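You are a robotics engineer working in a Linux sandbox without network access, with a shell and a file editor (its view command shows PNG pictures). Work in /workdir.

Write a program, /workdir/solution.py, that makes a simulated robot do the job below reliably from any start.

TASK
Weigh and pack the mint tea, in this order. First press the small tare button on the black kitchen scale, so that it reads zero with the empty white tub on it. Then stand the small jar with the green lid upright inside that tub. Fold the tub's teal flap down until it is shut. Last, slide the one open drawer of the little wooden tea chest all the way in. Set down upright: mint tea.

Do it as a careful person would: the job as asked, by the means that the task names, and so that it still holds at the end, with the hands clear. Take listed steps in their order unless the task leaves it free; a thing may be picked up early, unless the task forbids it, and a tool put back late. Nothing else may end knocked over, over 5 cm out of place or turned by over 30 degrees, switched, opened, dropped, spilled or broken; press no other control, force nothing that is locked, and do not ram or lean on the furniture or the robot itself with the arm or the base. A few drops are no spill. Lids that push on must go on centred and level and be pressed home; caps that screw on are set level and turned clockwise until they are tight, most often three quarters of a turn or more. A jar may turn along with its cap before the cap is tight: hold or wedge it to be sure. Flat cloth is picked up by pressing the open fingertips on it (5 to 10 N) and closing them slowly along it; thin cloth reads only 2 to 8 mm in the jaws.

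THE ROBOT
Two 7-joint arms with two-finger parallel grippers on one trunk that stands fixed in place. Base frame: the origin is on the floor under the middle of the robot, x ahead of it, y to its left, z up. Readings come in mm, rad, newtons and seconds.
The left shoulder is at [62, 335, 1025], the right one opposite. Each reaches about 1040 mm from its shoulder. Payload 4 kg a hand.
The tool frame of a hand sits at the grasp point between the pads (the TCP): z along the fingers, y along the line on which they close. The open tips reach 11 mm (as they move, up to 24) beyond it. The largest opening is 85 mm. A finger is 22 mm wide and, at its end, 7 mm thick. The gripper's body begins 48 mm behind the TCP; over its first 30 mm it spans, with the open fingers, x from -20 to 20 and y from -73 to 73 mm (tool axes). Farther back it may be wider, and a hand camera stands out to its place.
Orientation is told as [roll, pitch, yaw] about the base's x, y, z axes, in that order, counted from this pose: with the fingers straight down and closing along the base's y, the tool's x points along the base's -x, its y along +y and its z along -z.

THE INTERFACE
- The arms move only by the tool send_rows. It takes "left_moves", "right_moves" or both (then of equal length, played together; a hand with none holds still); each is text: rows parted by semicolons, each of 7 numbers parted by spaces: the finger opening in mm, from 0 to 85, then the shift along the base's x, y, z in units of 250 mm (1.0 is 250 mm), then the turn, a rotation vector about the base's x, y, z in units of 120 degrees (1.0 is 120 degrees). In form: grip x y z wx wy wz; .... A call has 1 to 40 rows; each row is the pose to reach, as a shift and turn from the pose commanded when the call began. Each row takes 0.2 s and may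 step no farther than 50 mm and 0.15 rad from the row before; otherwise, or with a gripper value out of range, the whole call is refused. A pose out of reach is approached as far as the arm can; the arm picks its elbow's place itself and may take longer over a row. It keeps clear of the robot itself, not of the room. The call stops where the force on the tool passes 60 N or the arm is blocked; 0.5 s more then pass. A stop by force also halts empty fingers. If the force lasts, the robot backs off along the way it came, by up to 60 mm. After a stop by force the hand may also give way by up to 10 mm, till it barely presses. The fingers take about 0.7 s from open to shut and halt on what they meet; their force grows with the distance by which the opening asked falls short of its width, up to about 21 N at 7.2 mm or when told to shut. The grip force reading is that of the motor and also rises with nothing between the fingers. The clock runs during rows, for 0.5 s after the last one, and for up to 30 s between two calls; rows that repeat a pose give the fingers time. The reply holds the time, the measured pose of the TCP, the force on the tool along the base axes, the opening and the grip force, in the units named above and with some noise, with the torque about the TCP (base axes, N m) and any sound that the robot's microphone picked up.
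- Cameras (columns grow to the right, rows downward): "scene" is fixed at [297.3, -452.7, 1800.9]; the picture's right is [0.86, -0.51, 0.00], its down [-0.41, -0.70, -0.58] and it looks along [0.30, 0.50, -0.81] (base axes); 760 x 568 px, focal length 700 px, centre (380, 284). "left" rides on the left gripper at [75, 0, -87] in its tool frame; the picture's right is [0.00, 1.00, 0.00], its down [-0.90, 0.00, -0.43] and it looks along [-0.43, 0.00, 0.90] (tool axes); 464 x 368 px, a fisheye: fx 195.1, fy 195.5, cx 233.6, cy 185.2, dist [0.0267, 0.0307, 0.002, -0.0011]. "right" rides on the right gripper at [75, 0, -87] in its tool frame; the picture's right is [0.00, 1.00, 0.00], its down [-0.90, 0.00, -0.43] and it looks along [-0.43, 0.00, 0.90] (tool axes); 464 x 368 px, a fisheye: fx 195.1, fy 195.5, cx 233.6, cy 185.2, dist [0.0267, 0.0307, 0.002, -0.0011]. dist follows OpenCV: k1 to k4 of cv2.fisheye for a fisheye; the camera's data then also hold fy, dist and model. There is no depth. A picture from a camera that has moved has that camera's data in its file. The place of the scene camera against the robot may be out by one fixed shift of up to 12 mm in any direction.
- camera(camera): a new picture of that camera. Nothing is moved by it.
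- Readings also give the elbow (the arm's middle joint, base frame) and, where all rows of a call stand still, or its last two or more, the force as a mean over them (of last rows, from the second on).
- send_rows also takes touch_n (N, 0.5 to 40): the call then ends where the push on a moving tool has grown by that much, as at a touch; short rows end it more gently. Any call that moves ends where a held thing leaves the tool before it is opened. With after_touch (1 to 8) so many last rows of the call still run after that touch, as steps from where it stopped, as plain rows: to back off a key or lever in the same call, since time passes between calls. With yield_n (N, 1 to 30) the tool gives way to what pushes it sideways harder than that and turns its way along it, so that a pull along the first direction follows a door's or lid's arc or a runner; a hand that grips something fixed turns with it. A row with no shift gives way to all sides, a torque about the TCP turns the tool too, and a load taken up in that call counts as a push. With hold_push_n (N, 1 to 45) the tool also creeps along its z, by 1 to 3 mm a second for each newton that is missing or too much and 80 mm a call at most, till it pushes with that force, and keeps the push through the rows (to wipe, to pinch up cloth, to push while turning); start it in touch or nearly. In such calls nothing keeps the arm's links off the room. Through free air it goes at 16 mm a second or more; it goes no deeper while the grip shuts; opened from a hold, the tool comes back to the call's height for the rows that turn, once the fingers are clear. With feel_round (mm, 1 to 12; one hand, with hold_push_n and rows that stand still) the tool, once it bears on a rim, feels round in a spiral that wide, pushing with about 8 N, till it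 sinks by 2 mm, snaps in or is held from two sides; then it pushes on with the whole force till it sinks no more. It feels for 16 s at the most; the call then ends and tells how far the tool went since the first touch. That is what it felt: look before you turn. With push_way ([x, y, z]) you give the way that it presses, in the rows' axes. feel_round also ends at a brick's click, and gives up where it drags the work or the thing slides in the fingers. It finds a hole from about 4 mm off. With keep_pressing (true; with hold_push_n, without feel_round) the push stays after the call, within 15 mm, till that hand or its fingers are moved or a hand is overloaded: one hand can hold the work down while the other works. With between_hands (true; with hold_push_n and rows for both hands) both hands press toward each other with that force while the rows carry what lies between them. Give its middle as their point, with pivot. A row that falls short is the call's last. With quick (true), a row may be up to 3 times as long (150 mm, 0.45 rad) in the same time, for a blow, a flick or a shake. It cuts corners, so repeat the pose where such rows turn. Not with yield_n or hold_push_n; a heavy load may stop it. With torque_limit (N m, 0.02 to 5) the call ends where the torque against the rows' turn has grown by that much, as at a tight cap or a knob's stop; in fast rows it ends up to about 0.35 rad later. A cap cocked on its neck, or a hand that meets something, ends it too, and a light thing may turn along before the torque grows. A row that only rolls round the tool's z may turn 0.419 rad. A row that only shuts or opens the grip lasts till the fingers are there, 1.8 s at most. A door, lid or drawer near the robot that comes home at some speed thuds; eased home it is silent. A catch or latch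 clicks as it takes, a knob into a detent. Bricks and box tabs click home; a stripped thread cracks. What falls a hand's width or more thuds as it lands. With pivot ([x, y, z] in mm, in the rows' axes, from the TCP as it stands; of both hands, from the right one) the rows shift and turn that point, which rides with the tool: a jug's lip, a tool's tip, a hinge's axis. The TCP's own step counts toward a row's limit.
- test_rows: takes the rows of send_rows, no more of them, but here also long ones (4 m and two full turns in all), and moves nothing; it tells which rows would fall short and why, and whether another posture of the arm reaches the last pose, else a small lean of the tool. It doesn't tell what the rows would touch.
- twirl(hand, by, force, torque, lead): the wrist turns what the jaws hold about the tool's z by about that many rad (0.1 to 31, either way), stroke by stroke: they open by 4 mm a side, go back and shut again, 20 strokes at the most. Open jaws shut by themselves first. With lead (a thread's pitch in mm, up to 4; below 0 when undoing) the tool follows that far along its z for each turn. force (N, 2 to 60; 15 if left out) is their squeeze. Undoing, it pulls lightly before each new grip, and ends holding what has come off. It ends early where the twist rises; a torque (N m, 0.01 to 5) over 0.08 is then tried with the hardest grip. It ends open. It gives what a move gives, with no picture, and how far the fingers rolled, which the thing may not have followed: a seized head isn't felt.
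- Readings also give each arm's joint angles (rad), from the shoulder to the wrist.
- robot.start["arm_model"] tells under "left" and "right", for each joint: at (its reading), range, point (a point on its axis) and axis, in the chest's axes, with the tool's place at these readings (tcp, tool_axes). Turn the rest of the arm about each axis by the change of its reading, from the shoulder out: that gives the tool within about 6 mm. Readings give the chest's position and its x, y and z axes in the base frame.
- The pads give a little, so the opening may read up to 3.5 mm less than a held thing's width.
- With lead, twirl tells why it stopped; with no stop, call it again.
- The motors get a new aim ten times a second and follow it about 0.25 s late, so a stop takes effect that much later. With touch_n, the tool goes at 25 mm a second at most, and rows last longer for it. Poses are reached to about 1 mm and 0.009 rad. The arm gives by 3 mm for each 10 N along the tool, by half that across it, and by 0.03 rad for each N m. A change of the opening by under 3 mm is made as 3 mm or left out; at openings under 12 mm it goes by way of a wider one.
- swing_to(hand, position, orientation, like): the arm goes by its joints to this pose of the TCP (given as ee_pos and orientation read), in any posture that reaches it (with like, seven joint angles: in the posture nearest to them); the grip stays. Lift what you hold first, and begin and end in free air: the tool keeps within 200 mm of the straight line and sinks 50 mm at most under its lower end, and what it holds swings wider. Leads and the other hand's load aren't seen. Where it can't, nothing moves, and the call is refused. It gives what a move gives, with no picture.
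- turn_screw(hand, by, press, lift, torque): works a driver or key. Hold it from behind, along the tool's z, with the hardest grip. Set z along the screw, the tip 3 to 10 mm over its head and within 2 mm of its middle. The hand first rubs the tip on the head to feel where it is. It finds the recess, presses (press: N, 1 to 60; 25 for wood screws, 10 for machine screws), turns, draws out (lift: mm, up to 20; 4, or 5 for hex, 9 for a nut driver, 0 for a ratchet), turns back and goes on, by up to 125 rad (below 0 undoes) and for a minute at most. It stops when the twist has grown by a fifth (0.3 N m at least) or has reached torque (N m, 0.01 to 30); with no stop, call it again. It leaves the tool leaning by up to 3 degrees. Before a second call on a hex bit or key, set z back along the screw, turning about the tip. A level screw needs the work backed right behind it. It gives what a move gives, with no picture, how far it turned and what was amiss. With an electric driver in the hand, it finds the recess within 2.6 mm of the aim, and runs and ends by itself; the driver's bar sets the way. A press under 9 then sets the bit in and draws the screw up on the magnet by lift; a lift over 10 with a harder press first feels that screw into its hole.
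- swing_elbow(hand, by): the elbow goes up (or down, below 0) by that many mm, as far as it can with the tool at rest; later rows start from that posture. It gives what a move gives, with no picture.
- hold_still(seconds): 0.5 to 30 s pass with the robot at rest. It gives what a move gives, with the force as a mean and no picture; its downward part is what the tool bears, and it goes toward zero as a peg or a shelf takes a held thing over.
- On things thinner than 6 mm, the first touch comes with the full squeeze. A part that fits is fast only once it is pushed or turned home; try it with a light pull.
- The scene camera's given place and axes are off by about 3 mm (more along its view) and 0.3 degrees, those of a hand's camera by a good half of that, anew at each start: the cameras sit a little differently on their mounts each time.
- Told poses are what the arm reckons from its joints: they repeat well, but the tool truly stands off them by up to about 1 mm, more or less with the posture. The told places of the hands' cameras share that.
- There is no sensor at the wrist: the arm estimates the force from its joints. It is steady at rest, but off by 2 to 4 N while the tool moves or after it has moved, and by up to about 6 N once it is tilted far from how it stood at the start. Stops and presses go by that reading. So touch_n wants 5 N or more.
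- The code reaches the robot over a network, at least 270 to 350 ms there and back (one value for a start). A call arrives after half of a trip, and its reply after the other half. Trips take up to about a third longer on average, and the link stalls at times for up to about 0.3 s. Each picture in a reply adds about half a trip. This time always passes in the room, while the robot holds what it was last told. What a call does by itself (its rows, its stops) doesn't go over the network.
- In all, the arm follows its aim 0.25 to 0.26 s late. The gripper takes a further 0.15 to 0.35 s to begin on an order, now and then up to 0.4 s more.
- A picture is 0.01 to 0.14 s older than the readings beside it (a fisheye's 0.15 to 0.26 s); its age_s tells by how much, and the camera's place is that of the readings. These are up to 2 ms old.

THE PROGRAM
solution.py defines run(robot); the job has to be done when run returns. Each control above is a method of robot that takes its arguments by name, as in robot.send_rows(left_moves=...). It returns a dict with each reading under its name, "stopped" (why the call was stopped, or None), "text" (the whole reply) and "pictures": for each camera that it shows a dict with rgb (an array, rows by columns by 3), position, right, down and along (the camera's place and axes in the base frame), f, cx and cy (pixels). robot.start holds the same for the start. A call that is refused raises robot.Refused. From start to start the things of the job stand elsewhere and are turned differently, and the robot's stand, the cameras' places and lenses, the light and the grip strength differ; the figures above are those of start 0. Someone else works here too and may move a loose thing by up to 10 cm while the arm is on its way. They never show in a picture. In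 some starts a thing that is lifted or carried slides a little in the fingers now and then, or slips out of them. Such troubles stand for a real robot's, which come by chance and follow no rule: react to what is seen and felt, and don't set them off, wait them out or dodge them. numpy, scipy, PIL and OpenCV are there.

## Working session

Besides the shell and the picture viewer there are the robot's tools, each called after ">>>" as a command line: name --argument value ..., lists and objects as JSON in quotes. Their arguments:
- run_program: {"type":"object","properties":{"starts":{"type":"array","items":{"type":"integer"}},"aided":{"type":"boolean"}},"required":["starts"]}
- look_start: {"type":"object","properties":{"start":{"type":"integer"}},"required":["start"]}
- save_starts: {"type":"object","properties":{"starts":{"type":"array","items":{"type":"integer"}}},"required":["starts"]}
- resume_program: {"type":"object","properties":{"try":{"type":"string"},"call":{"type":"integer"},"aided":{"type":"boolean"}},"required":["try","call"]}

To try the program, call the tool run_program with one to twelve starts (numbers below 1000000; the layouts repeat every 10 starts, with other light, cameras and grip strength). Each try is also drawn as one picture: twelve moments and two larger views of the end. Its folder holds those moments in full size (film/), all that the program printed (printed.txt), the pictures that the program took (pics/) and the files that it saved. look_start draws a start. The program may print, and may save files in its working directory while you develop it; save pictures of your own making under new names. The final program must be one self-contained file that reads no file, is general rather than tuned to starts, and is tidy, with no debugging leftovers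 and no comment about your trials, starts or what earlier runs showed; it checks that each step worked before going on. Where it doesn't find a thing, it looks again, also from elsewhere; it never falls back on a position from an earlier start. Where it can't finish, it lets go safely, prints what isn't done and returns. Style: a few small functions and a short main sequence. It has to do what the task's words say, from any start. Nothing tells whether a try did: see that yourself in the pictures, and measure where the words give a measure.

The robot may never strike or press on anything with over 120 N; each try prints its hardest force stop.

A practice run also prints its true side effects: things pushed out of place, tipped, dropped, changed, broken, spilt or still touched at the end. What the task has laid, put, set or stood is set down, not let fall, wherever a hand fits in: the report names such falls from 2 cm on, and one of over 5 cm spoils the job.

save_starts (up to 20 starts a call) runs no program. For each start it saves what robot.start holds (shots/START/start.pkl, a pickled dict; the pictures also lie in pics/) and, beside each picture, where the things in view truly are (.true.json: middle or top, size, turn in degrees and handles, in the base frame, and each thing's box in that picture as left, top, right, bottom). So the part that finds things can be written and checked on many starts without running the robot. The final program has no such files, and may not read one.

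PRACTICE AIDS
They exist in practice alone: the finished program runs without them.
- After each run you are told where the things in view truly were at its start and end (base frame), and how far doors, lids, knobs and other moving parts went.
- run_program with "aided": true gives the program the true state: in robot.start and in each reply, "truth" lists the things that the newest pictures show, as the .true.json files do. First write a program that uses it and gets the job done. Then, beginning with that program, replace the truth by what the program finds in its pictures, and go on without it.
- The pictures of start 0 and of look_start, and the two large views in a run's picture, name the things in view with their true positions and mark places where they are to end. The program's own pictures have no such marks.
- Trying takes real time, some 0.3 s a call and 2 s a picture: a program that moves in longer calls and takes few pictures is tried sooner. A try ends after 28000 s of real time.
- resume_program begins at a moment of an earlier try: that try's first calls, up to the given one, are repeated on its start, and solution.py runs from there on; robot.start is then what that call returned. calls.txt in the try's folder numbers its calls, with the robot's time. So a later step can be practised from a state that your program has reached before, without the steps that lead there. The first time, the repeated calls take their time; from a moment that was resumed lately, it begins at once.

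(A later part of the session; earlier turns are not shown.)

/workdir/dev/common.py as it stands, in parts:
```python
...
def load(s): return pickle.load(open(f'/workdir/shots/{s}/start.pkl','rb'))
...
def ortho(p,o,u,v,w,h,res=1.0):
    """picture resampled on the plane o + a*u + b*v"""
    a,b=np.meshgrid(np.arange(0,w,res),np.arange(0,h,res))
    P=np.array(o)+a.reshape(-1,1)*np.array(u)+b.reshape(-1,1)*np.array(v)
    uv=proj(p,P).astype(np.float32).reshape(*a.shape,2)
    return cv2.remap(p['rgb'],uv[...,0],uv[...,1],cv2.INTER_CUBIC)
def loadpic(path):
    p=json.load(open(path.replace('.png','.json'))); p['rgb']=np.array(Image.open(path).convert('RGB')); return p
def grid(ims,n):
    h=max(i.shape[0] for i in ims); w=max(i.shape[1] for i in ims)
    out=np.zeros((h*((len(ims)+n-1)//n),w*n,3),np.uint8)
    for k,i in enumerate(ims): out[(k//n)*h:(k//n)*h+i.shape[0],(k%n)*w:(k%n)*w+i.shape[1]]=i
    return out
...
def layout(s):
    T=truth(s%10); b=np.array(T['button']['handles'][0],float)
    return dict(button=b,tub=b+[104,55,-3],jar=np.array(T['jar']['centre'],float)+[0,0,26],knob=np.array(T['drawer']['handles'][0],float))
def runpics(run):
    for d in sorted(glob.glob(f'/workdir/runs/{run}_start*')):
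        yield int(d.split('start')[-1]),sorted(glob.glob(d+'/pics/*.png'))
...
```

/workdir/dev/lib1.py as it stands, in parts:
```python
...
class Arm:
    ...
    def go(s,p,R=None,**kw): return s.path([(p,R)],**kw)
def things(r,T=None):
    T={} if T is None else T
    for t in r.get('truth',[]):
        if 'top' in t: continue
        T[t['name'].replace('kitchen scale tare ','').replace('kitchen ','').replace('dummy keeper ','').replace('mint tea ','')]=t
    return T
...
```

```bash
cd /workdir; cat dev/lib1.py > solution.py; cat >> solution.py <<'E'
class Start(dict): pass
def run(robot):
    r=robot.hold_still(seconds=0.5); r['arm_model']=robot.start.get('arm_model') or {s:{'point':[0,[62,335*k,0]]} for s,k in (('left',1),('right',-1))}
    robot.start.update({k:v for k,v in r.items() if k!='pictures'})
    R=Arm(robot,'right'); T={}
    for i in range(9):
        r=R.go(R.pos+([0,0,20] if i<7 else [-30,-30,0]),step=7)
        things(robot.camera(camera='right'),T); print(r['time'],R.pos,R.gap,T['jar']['centre'],T['jar']['tilt'],r['stopped'])
        if R.gap<30: break
E
```

```text
(no output)
```

>>> resume_program --try "002_start0" --call 25 --aided true

```text
start 0: the program ran to its end; ended at 44 s after 5 calls; force stops 0; side effects: none; picture: runs/005_start0/film.png
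truly, at the start (base frame, mm): kitchen scale tare button middle [489.0, -235.0, 959.0], slid to -0.0 (shut 0.0, open 2.0); mint tea jar middle [662.0, 151.0, 966.0], turned -62.0 degrees; dummy keeper tub top [593.0, -180.0, 961.0], turned 0.0 degrees; dummy keeper lid middle [593.0, -122.0, 1071.0], turned to 105.0 degrees (shut 0.0, open 105.0); mint tea drawer middle [846.0, 50.0, 972.0], slid to 115.0 (shut 0.0, open 115.0); dummy keeper tub middle [593.0, -180.0, 988.0], turned 0.0 degrees; kitchen scale middle [575.0, -180.0, 949.0], turned -90.0 degrees
truly, at the end (base frame, mm): kitchen scale tare button middle [489.0, -235.0, 959.0], slid to -0.0 (shut 0.0, open 2.0); mint tea jar middle [664.0, 149.0, 966.0], turned -60.0 degrees; dummy keeper tub top [593.0, -180.0, 961.0], turned 0.0 degrees; dummy keeper lid middle [593.0, -122.0, 1071.0], turned to 105.0 degrees (shut 0.0, open 105.0); mint tea drawer middle [846.0, 50.0, 972.0], slid to 115.0 (shut 0.0, open 115.0); mango baby food middle [716.0, 316.0, 995.0], turned -18.0 degrees; parsnip baby food middle [803.0, 344.0, 995.0], turned 54.0 degrees; baby jar carousel middle [740.0, 390.0, 969.0], turned to -0.0 degrees (shut 0.0, open 360.0); vegetable top drawer middle [710.0, 220.0, 790.0], slid to 0.0 (shut 0.0, open 420.0); rooibos tea jar middle [950.0, 152.0, 1062.0], turned -98.0 degrees; breakfast tea jar middle [950.0, 152.0, 979.0], turned -98.0 degrees; rooibos tea drawer middle [961.0, 152.0, 1055.0], slid to 0.0 (shut 0.0, open 115.0); fennel tea jar middle [950.0, 50.0, 1062.0], turned -105.0 degrees; breakfast tea drawer middle [961.0, 152.0, 972.0], slid to 0.0 (shut 0.0, open 115.0); fennel tea drawer middle [961.0, 50.0, 1055.0], slid to 0.0 (shut 0.0, open 115.0); plum baby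 food middle [803.0, 436.0, 995.0], turned 126.0 degrees
truly, parts that move: kitchen scale tare button slides from 0 (shut) to 2 (open) mm: -0 at the start, -0 to 1.1 on the way, -0 at the end; dummy keeper lid turns from 0 (shut) to 105 (open) degrees: 105 at the start, 105 to 105 on the way, 105 at the end; mint tea drawer slides from 0 (shut) to 115 (open) mm: 115 at the start, 115 to 115 on the way, 115 at the end; baby jar carousel turns from 0 (shut) to 360 (open) degrees: -0 at the start, -0 to -0 on the way, -0 at the end; rooibos tea drawer slides from 0 (shut) to 115 (open) mm: 0 at the start, 0 to 0 on the way, 0 at the end; fennel tea drawer slides from 0 (shut) to 115 (open) mm: 0 at the start, 0 to 0 on the way, 0 at the end; breakfast tea drawer slides from 0 (shut) to 115 (open) mm: 0 at the start, 0 to 0 on the way, 0 at the end; vegetable top drawer slides from 0 (shut) to 420 (open) mm: 0 at the start, 0 to 0 on the way, 0 at the end
42.2 [ 661.1  151.  1040.2] 41.6 [664.0, 149.0, 966.0] 0 None
43.5 [ 661.4  151.1 1039.6] 0.0 [664.0, 149.0, 966.0] 0 stopped in row 1 (right hand): the held thing left the tool; the commanded pose is now the measured one
```

```bash
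cd /workdir/dev; cat > vis.py <<'E'
import cv2, numpy as np
from scipy.optimize import least_squares
from scipy.spatial.transform import Rotation
UP = np.array([0.0, 0.0, 1.0])
HUES = {"red": 356, "orange": 26, "yellow": 48, "green": 100, "teal": 178, "purple": 260}
def unit(v): return v / np.linalg.norm(v, axis=-1, keepdims=True)
def turn(yaw): return Rotation.from_euler("z", yaw, degrees=True)
class Picture:
    def __init__(self, data):
        self.eye = np.array(data["position"], float)
        self.axes = np.array([data["right"], data["down"], data["along"]], float)
        self.focal = np.array([data["f"], data.get("fy", data["f"])])
        self.centre = np.array([data["cx"], data["cy"]]) - OFF
        self.dist = data.get("dist")
        px = data["rgb"].reshape(-1, 3)[::7].astype(float)
        top = px.max(1)
        grey = px[(top >= np.percentile(top, 55)) & (top < 250) & (np.ptp(px, axis=1) < 0.3 * top)]
        self.rgb = (data["rgb"] * 0.7 / np.median(grey, 0)).astype(np.float32)
        self.hsv = cv2.cvtColor(cv2.GaussianBlur(self.rgb, (0, 0), 0.7), cv2.COLOR_RGB2HSV)
    def radius(self, angle):
        if self.dist is None: return np.tan(np.minimum(angle, 1.5))
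        return angle * np.polyval([*self.dist[::-1], 1], angle**2)
    def pixels(self, points):
        q = (points - self.eye) @ self.axes.T
        r = np.linalg.norm(q[..., :2], axis=-1, keepdims=True) + 1e-9
        return self.centre + self.focal * q[..., :2] / r * self.radius(np.arctan2(r, q[..., 2:]))
    def rays(self, pixels):
        q = (np.asarray(pixels, float) - self.centre) / self.focal
        r = np.linalg.norm(q, axis=-1, keepdims=True) + 1e-9
        table = np.linspace(0, 1.5, 1500)
        angle = np.interp(r, self.radius(table), table)
        return np.concatenate([q / r * np.sin(angle), np.cos(angle)], -1) @ self.axes
    def at_height(self, rays, z):
        return self.eye + rays * (z - self.eye[2]) / np.minimum(rays[..., 2:], -1e-3)
    def mask(self, colour):
        h, s, v = np.moveaxis(self.hsv, -1, 0)
        width = 25 if colour in ("green", "teal", "purple") else 10
        return ((abs((h - HUES[colour] + 180) % 360 - 180) < width) & (s > 0.33) & (v > VMIN)).astype(np.uint8)
    def outlines(self, colour):
        found, _ = cv2.findContours(self.mask(colour), cv2.RETR_EXTERNAL, cv2.CHAIN_APPROX_NONE)
        return [self.rays(c[:, 0]) for c in sorted(found, key=cv2.contourArea, reverse=True) if len(c) >= 6]
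OFF=0.5; VMIN=0.18
def outline_error(picture, rays, solid):
    ahead = unit(rays.mean(0))
    across = unit(np.cross(ahead, [0.3, 1, 0.1]))
    plane = np.array([across, np.cross(ahead, across)]).T
    flat = lambda d: d @ plane / np.maximum(d @ ahead, 1e-3)[:, None]
    corners = flat(solid - picture.eye)
    hull = corners[cv2.convexHull(corners.astype(np.float32), returnPoints=False)[:, 0]]
    outward = unit(np.roll(hull, -1, 0) - hull) @ [[0, -1], [1, 0]]
    return (flat(rays) @ outward.T - (hull * outward).sum(1)).max(1) * picture.focal[0] + 0.5
def box(x,y,z): return np.stack(np.meshgrid(x,y,z),-1).reshape(-1,3).astype(float)
def flap_solid(x,y,z,yaw,angle,w=56.5,r0=1,r1=101,t=2):
    return np.array([x,y,z])+turn(yaw).apply([0,45,63]+Rotation.from_euler('x',-angle,degrees=True).apply(box([-w,w],[-r0,-r1],[-t,t])))
def lid_solid(x,y,z,r=23.5,h=12):
    a=np.linspace(0,2*np.pi,36,endpoint=False); c=np.c_[x+r*np.cos(a),y+r*np.sin(a),0*a+z]
    return np.vstack([c,c-h*UP])
E
cat > a.py <<'E'
from common import *
import vis
from vis import *
np.set_printoptions(precision=2,suppress=True,linewidth=160)
for off in (0,0.5):
  vis.OFF=off
  V=[];J=[]
  for s,fs in runpics('004'):
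    Y=layout(s); P=[Picture(loadpic(f)) for f in fs]
    for i in (3,4,6,12,13):
        V.append((P[i],P[i].outlines('teal')[0][::3],Y['tub']))
    for i in (4,9,10,11):
        c=unit(Y['jar']-P[i].eye); o=max(P[i].outlines('green'),key=lambda o:unit(o.mean(0))@c+len(o)*1e-5)
        if i>4: J.append((P[i],o[::2],Y['jar']))
  r=least_squares(lambda q:np.concatenate([outline_error(p,o,flap_solid(*t,0,105,*q)) for p,o,t in V]),[56.5,1,101,2],loss='cauchy',diff_step=1e-3); print(off,'flap',r.x,r.cost)
  r=least_squares(lambda q:np.concatenate([outline_error(p,o,lid_solid(*t,*q)) for p,o,t in J]),[23,12],loss='cauchy',diff_step=1e-3); print('lid',r.x,r.cost)
  E=[]
  for p,o,t in J:
      r2=least_squares(lambda q:outline_error(p,o,lid_solid(*(t[:2]+q),t[2],*r.x)),[0.1,0.1],loss='cauchy'); E.append(p.axes[:2]@[*r2.x,0])
  print(np.mean(E,0),np.std(E,0))
E
python3 a.py
```

```text
0 flap [55.76 -0.14 99.76  1.37] 1293.8488936040203
lid [20.67 22.77] 883.8277412544871
[-0.41 -0.93] [1.58 1.38]
0.5 flap [56.04 -1.79 99.32 -1.33] 1313.3356265456255
lid [20.75 26.63] 873.7987123662834
[ 0.12 -0.42] [1.55 1.39]
```

```bash
cd /workdir/dev; cat > a.py <<'E'
from common import *
ims=[]
for s in (3,5,6,2,7,10):
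    Y=layout(s); p=load(s)['pictures']['scene']; j=Y['jar']; d=(j-p['position'])*[1,1,0]; d/=np.linalg.norm(d); u=np.array([d[1],-d[0],0])
    im=ortho(p,j-u*45+[0,0,35],u,[0,0,-1],90,120,.36).copy()
    for z in (35,87): cv2.line(im,(0,int(z/.36)),(20,int(z/.36)),(255,0,0),1)
    for x in (21,69): cv2.line(im,(int(x/.36),0),(int(x/.36),30),(255,0,0),1)
    ims.append(im)
for s,fs in list(runpics('004'))[:6]:
    Y=layout(s); p=loadpic(fs[11]); im=ortho(p,Y['jar']+[45,45,0],[0,-1,0],[-1,0,0],90,90,.36).copy(); cv2.circle(im,(125,125),int(24/.36),(255,0,0),1); ims.append(im)
Image.fromarray(grid(ims,6)).save('/workdir/view/a.png')
E
python3 a.py
```

```text
(no output)
```

View /workdir/view/a.png

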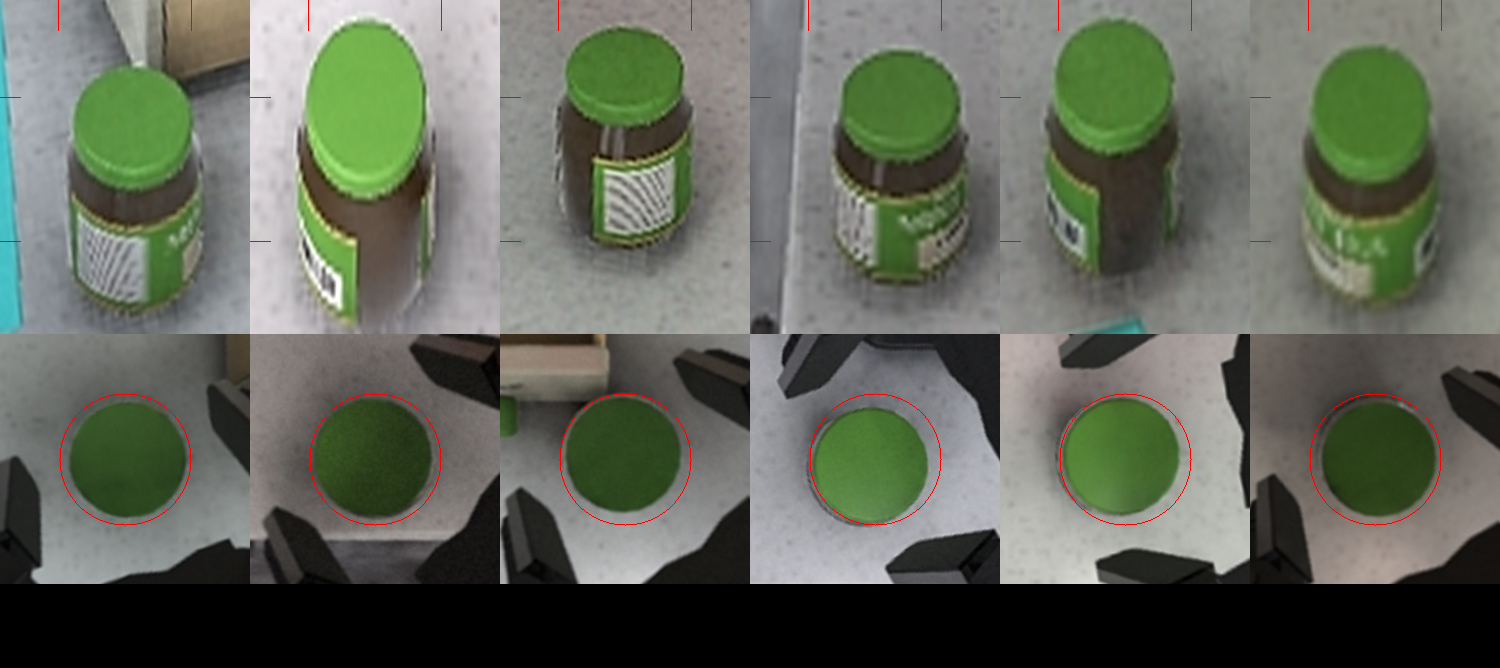

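```bash
cd /workdir/dev; cat > part_vision.py <<'E'
"""Weigh and pack the mint tea: tare the scale, stand the jar in the tub, shut the flap, shut the drawer.

Lengths are in mm and angles in degrees, in the base frame. The hands work leaning, with their
cameras on top, which extends their reach and puts each camera straight above its fingertips.
"""
from collections import namedtuple
from itertools import combinations, product

import cv2
import numpy as np
from scipy.optimize import least_squares
from scipy.spatial.transform import Rotation

UP = np.array([0.0, 0.0, 1.0])
HUES = {"red": 356, "orange": 26, "yellow": 48, "green": 100, "teal": 178, "purple": 260}

# The build of the things. The tub's frame lies in the middle of its underside, with y toward
# the hinge; the chest's lies on the worktop under the middle knobs, with x into the chest.
SCALE_HEIGHT, BUTTON_HEIGHT, BUTTON_FROM_DISPLAY = 18, 3, 55
TUB_FLOOR, HINGE, FLAP_OPEN = 3, np.array([0.0, 45.0, 63.0]), 105
JAR_HEIGHT, JAR_WIDTH, LID_RADIUS, LID_HEIGHT = 52, 48, 21, 9
KNOBS = {"orange": (102, 114), "teal": (0, 114), "purple": (-102, 114),
         "red": (102, 31), "green": (0, 31), "yellow": (-102, 31)}


class Failed(Exception):
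    """A step of the job cannot be done."""


class Frame(namedtuple("Frame", "origin yaw")):
    """The place of a thing that stands level."""

    def world(self, points):
        return self.origin + turn("z", self.yaw).apply(points)

    def local(self, points):
        return turn("z", -self.yaw).apply(points - self.origin)


def turn(axes, degrees):
    return Rotation.from_euler(axes, degrees, degrees=True)


def unit(v):
    return v / np.linalg.norm(v, axis=-1, keepdims=True)


def bearing(v):
    return np.degrees(np.arctan2(v[1], v[0]))


def wrap(degrees):
    return (degrees + 180) % 360 - 180


def apart(a, b):
    """The level distance between two points."""
    return np.linalg.norm((a - b)[:2])


# ---------------------------------------------------------------- pictures


class Picture:
    """A white-balanced picture with its camera's geometry."""

    def __init__(self, data):
        self.eye = np.array(data["position"], float)
        self.axes = np.array([data["right"], data["down"], data["along"]], float)
        self.focal = np.array([data["f"], data.get("fy", data["f"])])
        self.centre = np.array([data["cx"], data["cy"]]) - 0.5
        self.dist = data.get("dist")
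        sample = data["rgb"].reshape(-1, 3)[::7].astype(float)
        bright = sample.max(1)
        grey = sample[(bright >= np.percentile(bright, 55)) & (np.ptp(sample, axis=1) < 0.3 * bright)]
        self.rgb = (data["rgb"] * 0.7 / np.median(grey, 0)).astype(np.float32)
        self.hsv = cv2.cvtColor(cv2.GaussianBlur(self.rgb, (0, 0), 0.7), cv2.COLOR_RGB2HSV)

    def lens(self, angle):
        if self.dist is None:
            return np.tan(np.minimum(angle, 1.5))
        return angle * np.polyval([*self.dist[::-1], 1], angle**2)

    def pixels(self, points):
        q = (points - self.eye) @ self.axes.T
        r = np.linalg.norm(q[..., :2], axis=-1, keepdims=True) + 1e-9
        return self.centre + self.focal * q[..., :2] / r * self.lens(np.arctan2(r, q[..., 2:]))

    def rays(self, pixels):
        q = (pixels - self.centre) / self.focal
        r = np.linalg.norm(q, axis=-1, keepdims=True) + 1e-9
        table = np.linspace(0, 1.5, 1500)
        angle = np.interp(r, self.lens(table), table)
        return np.concatenate([q / r * np.sin(angle), np.cos(angle)], -1) @ self.axes

    def at_height(self, rays, z):
        return self.eye + rays * (z - self.eye[2]) / np.minimum(rays[..., 2:], -1e-3)

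    def from_above(self, frame, half_x, half_y, step=1.0):
        """The picture redrawn on a frame's level plane, and the point that each pixel shows."""
        x, y = np.meshgrid(np.arange(-half_x, half_x + step, step), np.arange(-half_y, half_y + step, step))
        points = frame.world(np.c_[x.ravel(), y.ravel(), 0 * x.ravel()]).reshape(*x.shape, 3)
        return cv2.remap(self.rgb, self.pixels(points).astype(np.float32), None, cv2.INTER_LINEAR), points

    def blobs(self, colour, z, smallest, largest):
        """The patches of a colour that would be of this size at height z, largest first."""
        mask = coloured(self.hsv, colour).astype(np.uint8)
        contours, _ = cv2.findContours(mask, cv2.RETR_EXTERNAL, cv2.CHAIN_APPROX_NONE)
        found = []
        for contour in sorted(contours, key=cv2.contourArea, reverse=True):
            rays = self.rays(contour[:, 0])
            middle = self.at_height(unit(rays.mean(0)), z)
            spread = np.linalg.norm(rays - rays.mean(0), axis=1).max() + 0.5 / self.focal[0]
            if len(rays) >= 5 and smallest < 2 * spread * np.linalg.norm(middle - self.eye) < largest:
                found.append(Blob(self, rays, middle))
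        return found


class Blob(namedtuple("Blob", "picture outline middle")):
    """A patch of colour: the rays to its outline, and where its middle lies."""

    def misfit(self, solid):
        """How many pixels each point of the outline lies outside that of a convex solid."""
        ahead = unit(self.outline.mean(0))
        across = unit(np.cross(ahead, self.picture.axes[1]))
        plane = np.array([across, np.cross(ahead, across)]).T
        outline, corners = (d @ plane / np.maximum(d @ ahead, 1e-3)[:, None]
                            for d in (self.outline, solid - self.picture.eye))
        hull = corners[cv2.convexHull(corners.astype(np.float32), returnPoints=False)[:, 0]]
        outward = unit(np.roll(hull, -1, 0) - hull) @ [[0, -1], [1, 0]]
        return (outline @ outward.T - (hull * outward).sum(1)).max(1) * self.picture.focal[0] + 0.5


def coloured(hsv, colour):
    width = 25 if colour in ("green", "teal", "purple") else 10
    return (abs(wrap(hsv[..., 0] - HUES[colour])) < width) & (hsv[..., 1] > 0.33) & (hsv[..., 2] > 0.15)


def fit(blobs, solid, guesses):
    """The parameters with which a solid best matches the blobs, and the share of outline it explains."""
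    def misfit(x):
        return np.concatenate([blob.misfit(solid(x)) for blob in blobs])

    best = min((least_squares(misfit, x, loss="cauchy", f_scale=1.5, max_nfev=60) for x in guesses),
               key=lambda result: result.cost)
    return best.x, np.mean(abs(best.fun) < 2)


# ---------------------------------------------------------------- finding the things


def flap_points(tub, angle, points):
    """Points of the flap (along the hinge, out from it, off its outer side) at an opening angle."""
    return tub.world(HINGE + turn("x", -angle).apply(np.array(points) * [1, -1, 1]))


def find_tub(pictures, z, yaws=range(0, 360, 60), measure_z=False, angle=FLAP_OPEN):
    """The tub's frame from the outline of its flap; z is the height it stands at, or a first guess."""
    def frame(x):
        return Frame(np.array([x[0], x[1], x[3] if measure_z else z]), x[2])

    slab = list(product((-56, 56), (0, 99.5), (-1.5, 1.5)))
    middle = flap_points(Frame(z * UP, 0), angle, [0, 50, 0])
    blobs = [blob for picture in pictures for blob in picture.blobs("teal", middle[2], 75, 230)[:1]]
    if len(blobs) < 1 + measure_z:
        return None
    guesses = [[*(blobs[0].middle - turn("z", yaw).apply(middle))[:2], yaw, z][:3 + measure_z] for yaw in yaws]
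    x, explained = fit(blobs, lambda x: flap_points(frame(x), angle, slab), guesses)
    DBG.append(explained)
    return Frame(frame(x).origin, wrap(x[2])) if explained > 0.6 else None


def find_display(picture, tub):
    """The frame of the scale's display, with x along its text and y toward the tub."""
    view, points = picture.from_above(tub, 200, 200)
    light = cv2.GaussianBlur(view[..., 1], (0, 0), 1)
    for level in (0.35, 0.28, 0.45):
        for contour in cv2.findContours((light > level).astype(np.uint8), cv2.RETR_LIST, cv2.CHAIN_APPROX_NONE)[0]:
            box = cv2.boxPoints(cv2.minAreaRect(contour))
            short, long = sorted(np.diff(box[:3], axis=0), key=np.linalg.norm)
            if abs(np.linalg.norm(long) - 60) < 7 and abs(np.linalg.norm(short) - 24) < 6:
                middle = tub.world([*box.mean(0) - 200, 0])
                display = Frame(middle, tub.yaw + bearing(long))
                return display if display.local(tub.origin)[1] > 0 else Frame(middle, display.yaw + 180)
    return None


def find_button(picture, display):
    """The top of the tare button: the white T to the right of the display."""
    view, points = picture.from_above(Frame(display.world([BUTTON_FROM_DISPLAY, 0, BUTTON_HEIGHT]), display.yaw), 13, 13)
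    light = view.mean(-1)
    letter = light > (light.max() + np.median(light)) / 2
    if light.max() < np.median(light) + 0.1 or letter.mean() > 0.25:
        return None
    return (points[letter].min(0) + points[letter].max(0)) / 2


def reads_zero(picture, display):
    """Whether the display shows just one digit before its unit, and that digit is a ring."""
    light = picture.from_above(display, 28, 9, 0.5)[0].mean(-1)
    paper = np.percentile(light, 80)
    ink = np.clip((paper - light) / (paper - light.min()), 0, 1)
    inked = np.flatnonzero(ink.max(0) > 0.5)
    DBG.append((inked[-1]-inked[0])/2)
    if not 22 < (inked[-1] - inked[0]) / 2 < 36:
        return False
    digit = ink[:, inked[0]:inked[0] + 21]
    rows = np.flatnonzero(digit.max(1) > 0.5)
    waist = digit[int(rows.mean()) - 3:int(rows.mean()) + 4].max(0)
    DBG.append((waist[7:14].min(),waist[:7].max(), waist[14:].max()))
    return waist[7:14].min() < 0.6 * min(waist[:7].max(), waist[14:].max())


def find_lid(picture, near, within):
    """The middle of the top of the upright jar's lid, seen from above; near tells its rough place."""
    ring = turn("z", np.arange(0, 360, 10)).apply([LID_RADIUS, 0, 0])
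    solid = np.vstack([ring, ring - LID_HEIGHT * UP])
    for blob in picture.blobs("green", near[2], 30, 65):
        if apart(blob.middle, near) < within:
            top, explained = fit([blob], lambda x: solid + x, [blob.middle])
            DBG.append((round(explained,2),(top-near).round(1)))
            if explained > 0.85 and abs(top[2] - near[2]) < 0.15 * (picture.eye[2] - near[2]):
                return top
    return None


def find_chest(pictures, worktop):
    """The chest's frame from the knobs of its shut drawers, and how far out each other knob stands."""
    seen = {colour: [blob.middle for picture in pictures for blob in picture.blobs(colour, worktop + z, 9, 32)]
            for colour, (y, z) in KNOBS.items()}

    def matches(chest, reach):
        """Each knob that is seen on its drawer's line, at most this far out."""
        found = {}
        for colour, (y, z) in KNOBS.items():
            for point in seen[colour]:
                x, side = chest.local(point)[:2] - [0, y]
                if -reach < x < 9 and abs(side) < 9:
                    found.setdefault(colour, point)
        return found

    def through(knobs):
        ys = np.array([KNOBS[colour][0] for colour in knobs])
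        left, origin = np.polyfit(ys, np.array(list(knobs.values())), 1)
        return Frame(np.array([*origin[:2], worktop]), bearing(left) - 90)

    pairs = [{a: p, b: q} for a, b in combinations(KNOBS, 2) if KNOBS[a][0] != KNOBS[b][0]
             for p, q in product(seen[a], seen[b]) if abs(apart(p, q) - abs(KNOBS[a][0] - KNOBS[b][0])) < 10]
    shut = max((matches(through(pair), 9) for pair in pairs), key=len, default={})
    if len(shut) < 3:
        return None
    chest = through(shut)
    return chest, {colour: -chest.local(point)[0] for colour, point in matches(chest, 150).items()}
DBG=[]
E
cat > a.py <<'E'
from common import *
import time
from part_vision import *
np.set_printoptions(precision=1,suppress=True,linewidth=200)
for s,fs in runpics('004'):
    Y=layout(s); P=[Picture(loadpic(f)) for f in fs]; print('==',s)
    def e(t): 
        r=f"{'None' if t is None else (t.origin-Y['tub'],round(float(t.yaw),1))} {np.round(DBG[-1:],2)}".replace('array',''); DBG.clear(); return r
    t0=time.time(); a=e(find_tub([P[3],P[6],P[2]],900,measure_z=True)); t1=time.time()
    t=find_tub([P[4],P[3],P[6]],950,[0],True); b=e(t)
    print(a,round(t1-t0,1),'| near',b,'| fixed',e(find_tub([P[4]],958,[5])),'| held',e(find_tub([P[12]],958,[5])),'| in',e(find_tub([P[13]],958,[5])))
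    for i in (4,7,8):
        d=find_display(P[i],t); DBG.clear()
        if d is None: print('no display',i); continue
        b=find_button(P[i],d)
        print('   disp',d.origin-Y['button']-[0,55,-3],round(d.yaw,1),'btn',b if b is None else b-Y['button'],'zero',reads_zero(P[i],d),[np.round(x,2).tolist() for x in DBG])
    DBG.clear()
    for i in (9,10,11): find_lid(P[i],Y['jar'],30)
    find_lid(P[12],Y['tub']+[0,0,129],40); find_lid(P[13],Y['tub']+[0,0,55],30); print('   lid',*[f'{a} {b}' for a,b in DBG])
    for ii in ([3,6],[-2],[-1]):
        c=find_chest([P[i] for i in ii],940)
        print('   chest',None if c is None else (c[0].origin-Y['knob']-[115,0,-31],round(float(c[0].yaw),1),{k[0]:round(float(v),1) for k,v in c[1].items()}))
E
python3 a.py | sed 's/array//g'
```

```text
== 1
(([-4.6, -1.8,  1.3]), 0.7) [1.] 0.3 | near (([-0.4, -1.1, -0.2]), 0.3) [1.] | fixed (([-0.2, -1.1,  0. ]), 0.3) [1.] | held (([-0.2, -0.6,  0. ]), -0.0) [1.] | in (([ 0.7, -1.3,  0. ]), 0.4) [1.]
   disp [-0.9 -1.1 -0.2] 270.3 btn [-0.7 -1.1 -0.2] zero False [40.0]
   disp [-0.4 -0.6 -0.2] 270.3 btn [-0.7 -0.6 -0.2] zero False [40.0]
   disp [-0.4 -1.1 -0.2] 270.3 btn None zero True [28.0, [0.019999999552965164, 1.0, 0.9599999785423279]]
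   lid 1.0 [-1.2 -1.8 -1.1] 1.0 [-0.3 -1.2 -2.4] 1.0 [-0.2 -1.2 -2.9] 0.95 [ 0.   0.1 -1.2] 0.9 [-1.3 -1.9  2.8]
   chest (([-3.4, -3.3,  0. ]), 2.7, {'o': 2.3, 't': -1.1, 'p': 4.8, 'r': -1.7, 'g': 109.2, 'y': 4.6})
   chest (([ 1.2, -1.3,  0. ]), 0.1, {'t': -0.3, 'p': 0.1, 'r': 0.1, 'g': 114.0, 'y': 0.0})
   chest (([ 1.4, -1.1,  0. ]), -0.2, {'t': 0.6, 'p': 0.7, 'r': -0.1, 'g': -0.4, 'y': -0.9})
== 2
(([ 8.2, -0.3,  3.3]), 0.7) [0.9] 0.3 | near (([ 1. , -0.7,  1.7]), 0.2) [1.] | fixed (([1. , 0.2, 0. ]), 0.0) [1.] | held (([1.8, 1.9, 0. ]), -0.1) [1.] | in (([2.2, 1.5, 0. ]), -0.0) [1.]
   disp [ 0.5 -0.   1.7] 270.2 btn [0.2 0.5 1.7] zero False [40.5]
   disp [ 1.5 -0.   1.7] 270.2 btn [ 1.2 -0.   1.7] zero False [39.5]
   disp [ 1.  -0.   1.7] -89.8 btn None zero True [28.5, [0.009999999776482582, 0.949999988079071, 0.9100000262260437]]
   lid 1.0 [-0.3 -2.1  7.4] 1.0 [0.5 0.  1.9] 1.0 [ 0.7  0.6 -0.5] 0.88 [-10.5  -6.2   0.7] 0.82 [-0.5  0.5  1.4]
   chest (([ 2.2, -2.1,  0. ]), -1.2, {'t': 1.6, 'p': -0.8, 'r': -0.8, 'g': 110.9, 'y': -0.0})
   chest (([6.3, 3.1, 0. ]), 0.9, {'o': -1.3, 't': -1.7, 'p': -1.4, 'r': 2.1, 'g': 117.8, 'y': 2.2})
   chest (([5. , 2.1, 0. ]), 0.8, {'t': -1.2, 'p': -1.0, 'r': 0.3, 'g': 0.6, 'y': 1.3})
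== 4
(([5. , 0.5, 6.4]), 1.4) [0.9] 0.3 | near (([ 1.1, -0.9, -1. ]), -0.1) [1.] | fixed (([ 1.5, -1.5,  0. ]), 0.1) [1.] | held (([ 1. , -0.1,  0. ]), -0.0) [0.9] | in (([ 1.8, -0.4,  0. ]), 0.1) [1.]
   disp [ 0.6 -0.3 -1. ] 269.9 btn [ 1.   0.2 -1. ] zero False [40.5]
   disp [ 1.1 -0.3 -1. ] 269.9 btn [ 1.5  0.2 -1. ] zero False [40.0]
   disp [ 1.1 -0.8 -1. ] 269.9 btn None zero True [28.5, [0.029999999329447746, 0.9200000166893005, 0.9399999976158142]]
   lid 1.0 [ 1.5 -0.1  4. ] 1.0 [ 1.7  0.3 -4.2] 1.0 [ 1.6  0.3 -3.9] 0.96 [ 2.2  0.1 -1.9] 0.78 [ 0.4  0.3 -7.5]
   chest (([-1.9, -4. ,  0. ]), 1.1, {'t': -1.2, 'p': 1.0, 'r': 0.6, 'g': 110.9, 'y': -0.3})
   chest (([ 8.6, -2. ,  0. ]), -0.1, {'o': -2.1, 't': -1.5, 'p': -1.2, 'r': 2.9, 'g': 119.1, 'y': 2.0})
   chest (([ 5.7, -2.4,  0. ]), -0.1, {'t': -1.3, 'p': -0.6, 'r': 0.3, 'g': 0.6, 'y': 1.0})
== 5
(([-1.1, -0.1,  1.2]), -0.1) [1.] 0.3 | near (([ 0.7, -0.8, -0.4]), 0.5) [1.] | fixed (([ 1. , -0.9,  0. ]), 0.7) [1.] | held (([-0.4,  0.1,  0. ]), 0.4) [0.9] | in (([-0.3, -0. ,  0. ]), 0.4) [1.]
   disp [ 0.7 -0.6 -0.4] 270.5 btn [ 1.1 -0.6 -0.4] zero False [41.0]
   disp [ 0.7 -1.1 -0.4] 270.5 btn [ 1.1 -0.1 -0.4] zero False [40.0]
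   disp [ 0.7 -1.1 -0.4] -89.5 btn None zero True [28.5, [0.0, 0.9800000190734863, 0.9399999976158142]]
   lid 1.0 [-0.9  1.2 -2.1] 1.0 [-1.3  1.7 -2. ] 1.0 [-1.4  1.4 -2.7] 1.0 [-14.2  -2.2  -2.6] 1.0 [-2.   1.4  6. ]
   chest (([-2.6, -1.4,  0. ]), 1.5, {'o': 1.6, 't': -1.5, 'p': 0.6, 'r': -0.8, 'g': 110.8, 'y': 0.2})
   chest (([-0.1, -0.4,  0. ]), 0.0, {'o': 0.3, 't': 0.5, 'p': 0.6, 'r': -0.6, 'g': 112.7, 'y': -0.9})
   chest (([ 1.1, -0.2,  0. ]), -0.3, {'t': 1.1, 'p': 1.3, 'r': -0.1, 'g': -0.9, 'y': -1.4})
== 6
(([-0.4,  3.7, 10.1]), 0.8) [0.8] 0.4 | near (([ 1.4, -0.3, -0.1]), 0.0) [1.] | fixed (([ 1.7, -0.4,  0. ]), 0.2) [1.] | held (([ 1.6, -0.2,  0. ]), 0.1) [0.9] | in (([ 1.2, -0.2,  0. ]), 0.0) [1.]
   disp [ 1.4 -0.3 -0.1] 270.0 btn [ 1.4 -0.3 -0.1] zero False [40.0]
   disp [ 0.9 -0.8 -0.1] 270.0 btn [ 1.4 -0.3 -0.1] zero False [40.0]
   disp [ 0.9 -0.8 -0.1] 270.0 btn None zero True [28.5, [0.019999999552965164, 0.9599999785423279, 0.9700000286102295]]
   lid 1.0 [1.4 1.1 0.9] 1.0 [ 1.5  1.2 -1.8] 1.0 [ 1.6  1.1 -1.9] 0.99 [-8.7 -0.8 -0.4] 1.0 [-0.2  0.2  8.9]
   chest (([-0.2, -2.1,  0. ]), 0.8, {'t': -1.3, 'p': 0.8, 'r': 0.6, 'g': 112.5, 'y': -0.2})
   chest (([0.7, 0.3, 0. ]), -0.1, {'o': -0.3, 't': -0.1, 'p': -0.0, 'r': 0.4, 'g': 114.1, 'y': 0.1})
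   chest (([1.5, 0.2, 0. ]), -0.2, {'t': 0.6, 'p': 0.9, 'r': -0.2, 'g': -0.2, 'y': -1.1})
== 7
(([-2. ,  2.8,  6. ]), 0.7) [0.8] 0.3 | near (([-2.1, -0.9, -1.9]), 0.3) [1.] | fixed (([-2. , -1.8,  0. ]), 0.5) [1.] | held (([-0.6, -0.7,  0. ]), 0.2) [1.] | in (([-0.6, -0.7,  0. ]), 0.2) [1.]
   disp [-2.6  0.1 -1.9] 270.3 btn [-1.8  0.1 -1.9] zero False [40.5]
   disp [-2.1 -0.4 -1.9] 270.3 btn [-1.8 -0.4 -1.9] zero False [40.0]
   disp [-2.1 -0.4 -1.9] 270.3 btn None zero True [28.5, [0.019999999552965164, 0.949999988079071, 0.949999988079071]]
   lid 1.0 [-2.1 -1.7  0.3] 1.0 [-0.8 -1.2 -3.3] 1.0 [-0.6 -2.  -4.4] 0.96 [ 0.3  0.1 -2.1] 1.0 [-0.9 -0.3 11.7]
   chest (([-8.3, -2.7,  0. ]), 0.7, {'t': -1.3, 'p': 0.5, 'r': 0.6, 'g': 110.8, 'y': 0.1})
   chest (([ 2.4, -0.3,  0. ]), 0.7, {'t': -1.0, 'p': -0.3, 'r': 0.5, 'g': 114.4, 'y': 0.8})
   chest (([ 2.1, -0.3,  0. ]), 0.2, {'t': 0.0, 'p': 0.3, 'r': 0.2, 'g': -0.5, 'y': -0.1})
== 8
(([ 4.6,  3.8, -1.4]), 0.0) [0.9] 0.4 | near (([-0.9,  3.4, -0.6]), 0.5) [1.] | fixed (([-0.9,  3. ,  0. ]), 0.6) [1.] | held (([-3.5,  0.5,  0. ]), -0.0) [1.] | in (([-3.3,  1. ,  0. ]), 0.3) [1.]
   disp [-1.4  2.9 -0.6] 270.5 btn [-0.9  3.9 -0.6] zero False [40.5]
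   disp [-1.9  3.4 -0.6] 270.5 btn [-0.9  3.4 -0.6] zero False [40.5]
   disp [-0.9  3.4 -0.6] 270.5 btn None zero True [28.5, [0.0, 0.9900000095367432, 0.949999988079071]]
   lid 1.0 [-5.2  0.8  4.5] 1.0 [-3.1  1.3 -2.6] 1.0 [-2.9  1.  -3.1] 0.93 [-3.   2.2 -2. ] 1.0 [-3.8  2.7  6.3]
   chest (([-1.2,  4.8,  0. ]), 0.6, {'t': -0.7, 'p': -0.2, 'r': 0.3, 'g': 112.3, 'y': 0.5})
   chest (([ 3.7, -0.1,  0. ]), 0.4, {'t': 0.1, 'p': 0.1, 'r': -0.1, 'g': 113.7, 'y': -0.1})
   chest (([ 4.3, -0.3,  0. ]), 0.1, {'t': 0.6, 'p': 0.6, 'r': 0.0, 'g': -0.7, 'y': -0.6})
== 9
(([ 3.7, -6.8,  0.4]), 0.3) [0.7] 0.4 | near (([-1. , -1.5,  0.5]), 0.1) [1.] | fixed (([-0.3, -1.3,  0. ]), 0.3) [1.] | held (([-1.2, -1.9,  0. ]), 0.1) [0.9] | in (([-0.7, -2. ,  0. ]), 0.3) [1.]
   disp [-0.5 -0.7  0.5] 270.1 btn [-0.4 -0.7  0.5] zero False [40.0]
   disp [-0.5 -0.7  0.5] 270.1 btn [-0.4 -0.2  0.5] zero False [39.5]
   disp [-1.  -0.7  0.5] 270.1 btn None zero False [40.0]
   lid 1.0 [-1.3 -2.2  1.8] 1.0 [-0.3 -1.9 -3. ] 1.0 [ 0.2 -2.2 -2.7] 0.98 [-10.6  -5.3  -2.6] 1.0 [-2.2 -1.6  6.9]
   chest (([-2.3, -1.8,  0. ]), 1.8, {'t': -2.5, 'p': 0.7, 'r': 1.3, 'g': 113.1, 'y': 0.6})
   chest (([ 2. , -1.3,  0. ]), 0.4, {'t': -1.1, 'p': -0.4, 'r': 0.5, 'g': 115.0, 'y': 0.9})
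   chest (([ 1.9, -1.3,  0. ]), -0.2, {'t': 0.1, 'p': 0.7, 'r': 0.3, 'g': -0.7, 'y': -0.4})
```

```bash
cd /workdir/dev; cat > a.py <<'E'
from common import *
ims=[];b=[];c=[]
for s,fs in runpics('004'):
    Y=layout(s)
    for L,i in ((ims,8),(b,14)):
        p=loadpic(fs[i]); L.append(ortho(p,Y['button']+[30,100,-3],[0,-1,0],[-1,0,0],120,60,.66))
    p=loadpic(fs[13]); c.append(ortho(p,Y['tub']+[60,60,55],[0,-1,0],[-1,0,0],120,120,.66))
Image.fromarray(np.vstack([grid(ims,8),grid(b,8),grid(c,8)])).save('/workdir/view/a.png')
E
python3 a.py; grep -B1 -A2 "^tare" ../runs/004_start9/log.txt | cut -c1-120;  grep -A1 "^tare" ../runs/004_start1/log.txt | cut -c1-120
```

```text
 r t 23.3 [ 640.4 -163.9  999.4] err [ 0.8 -0.3 -0.9] 0.3 F [-1.4  2.6 -1.2] gap 0.0 
tare r t 26.4 [ 639.9 -163.7  985.7] err [ 0.3 -0.1  5.4] 0.2 F [-0.5  3.6  0.7] gap 0.0 ['heard: click', 'stopped in ro
 r t 27.6 [ 639.2 -163.7 1054.3] err [-0.4 -0.1 -1. ] 0.2 F [-0.3  3.4 -2.9] gap 0.0 
       r jar:[561, 119, 966]0 lid:[748, -49, 1071]105.0 tub:[748, -107, 988]0 scale:[730, -107, 949]0 drawer:[896, 50, 9
tare r t 25.6 [ 590.  -129.3  985.3] err [ 0.4 -0.7  5. ] 0.2 F [-0.1 -0.5  2.7] gap 0.0 ['heard: click', 'stopped in ro
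 r t 26.9 [ 589.5 -128.3 1054.2] err [-0.1  0.3 -1.1] 0.5 F [ 0.  -1.  -1.1] gap 0.0 
```

View /workdir/view/a.png

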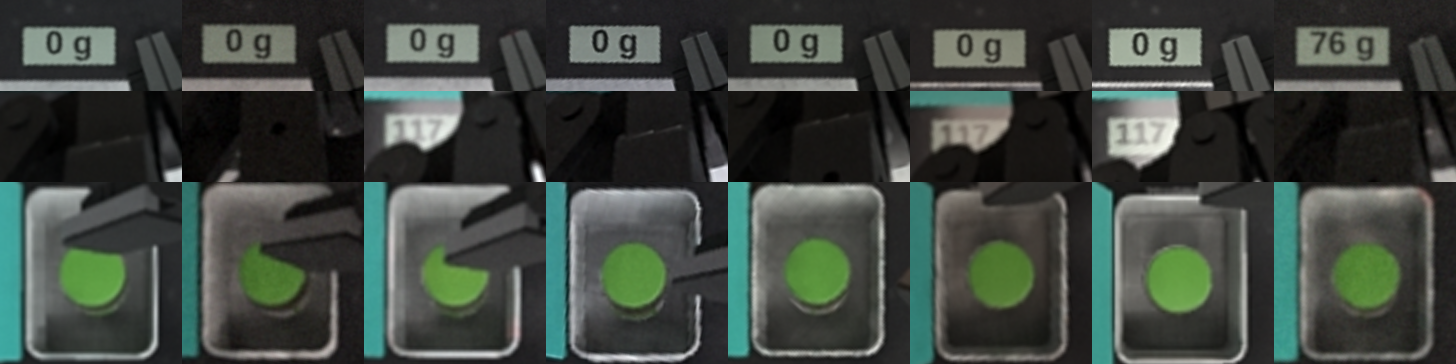

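```bash
cd /workdir/dev; cat > a.py <<'E'
from common import *
ims=[]
s,fs=list(runpics('004'))[-1]; Y=layout(s)
for i in (7,8,9,12,13,15,16):
    p=loadpic(fs[i]); ims.append(ortho(p,Y['button']+[60,130,-3],[0,-1,0],[-1,0,0],160,100,.75))
b=[]
for s,fs in runpics('004'):
    Y=layout(s); p=loadpic(fs[14]); b.append(cv2.resize(p['rgb'],(214,170),interpolation=cv2.INTER_AREA))
Image.fromarray(grid(ims+b[:7],7)).save('/workdir/view/a.png')
E
python3 a.py
```

```text
(no output)
```

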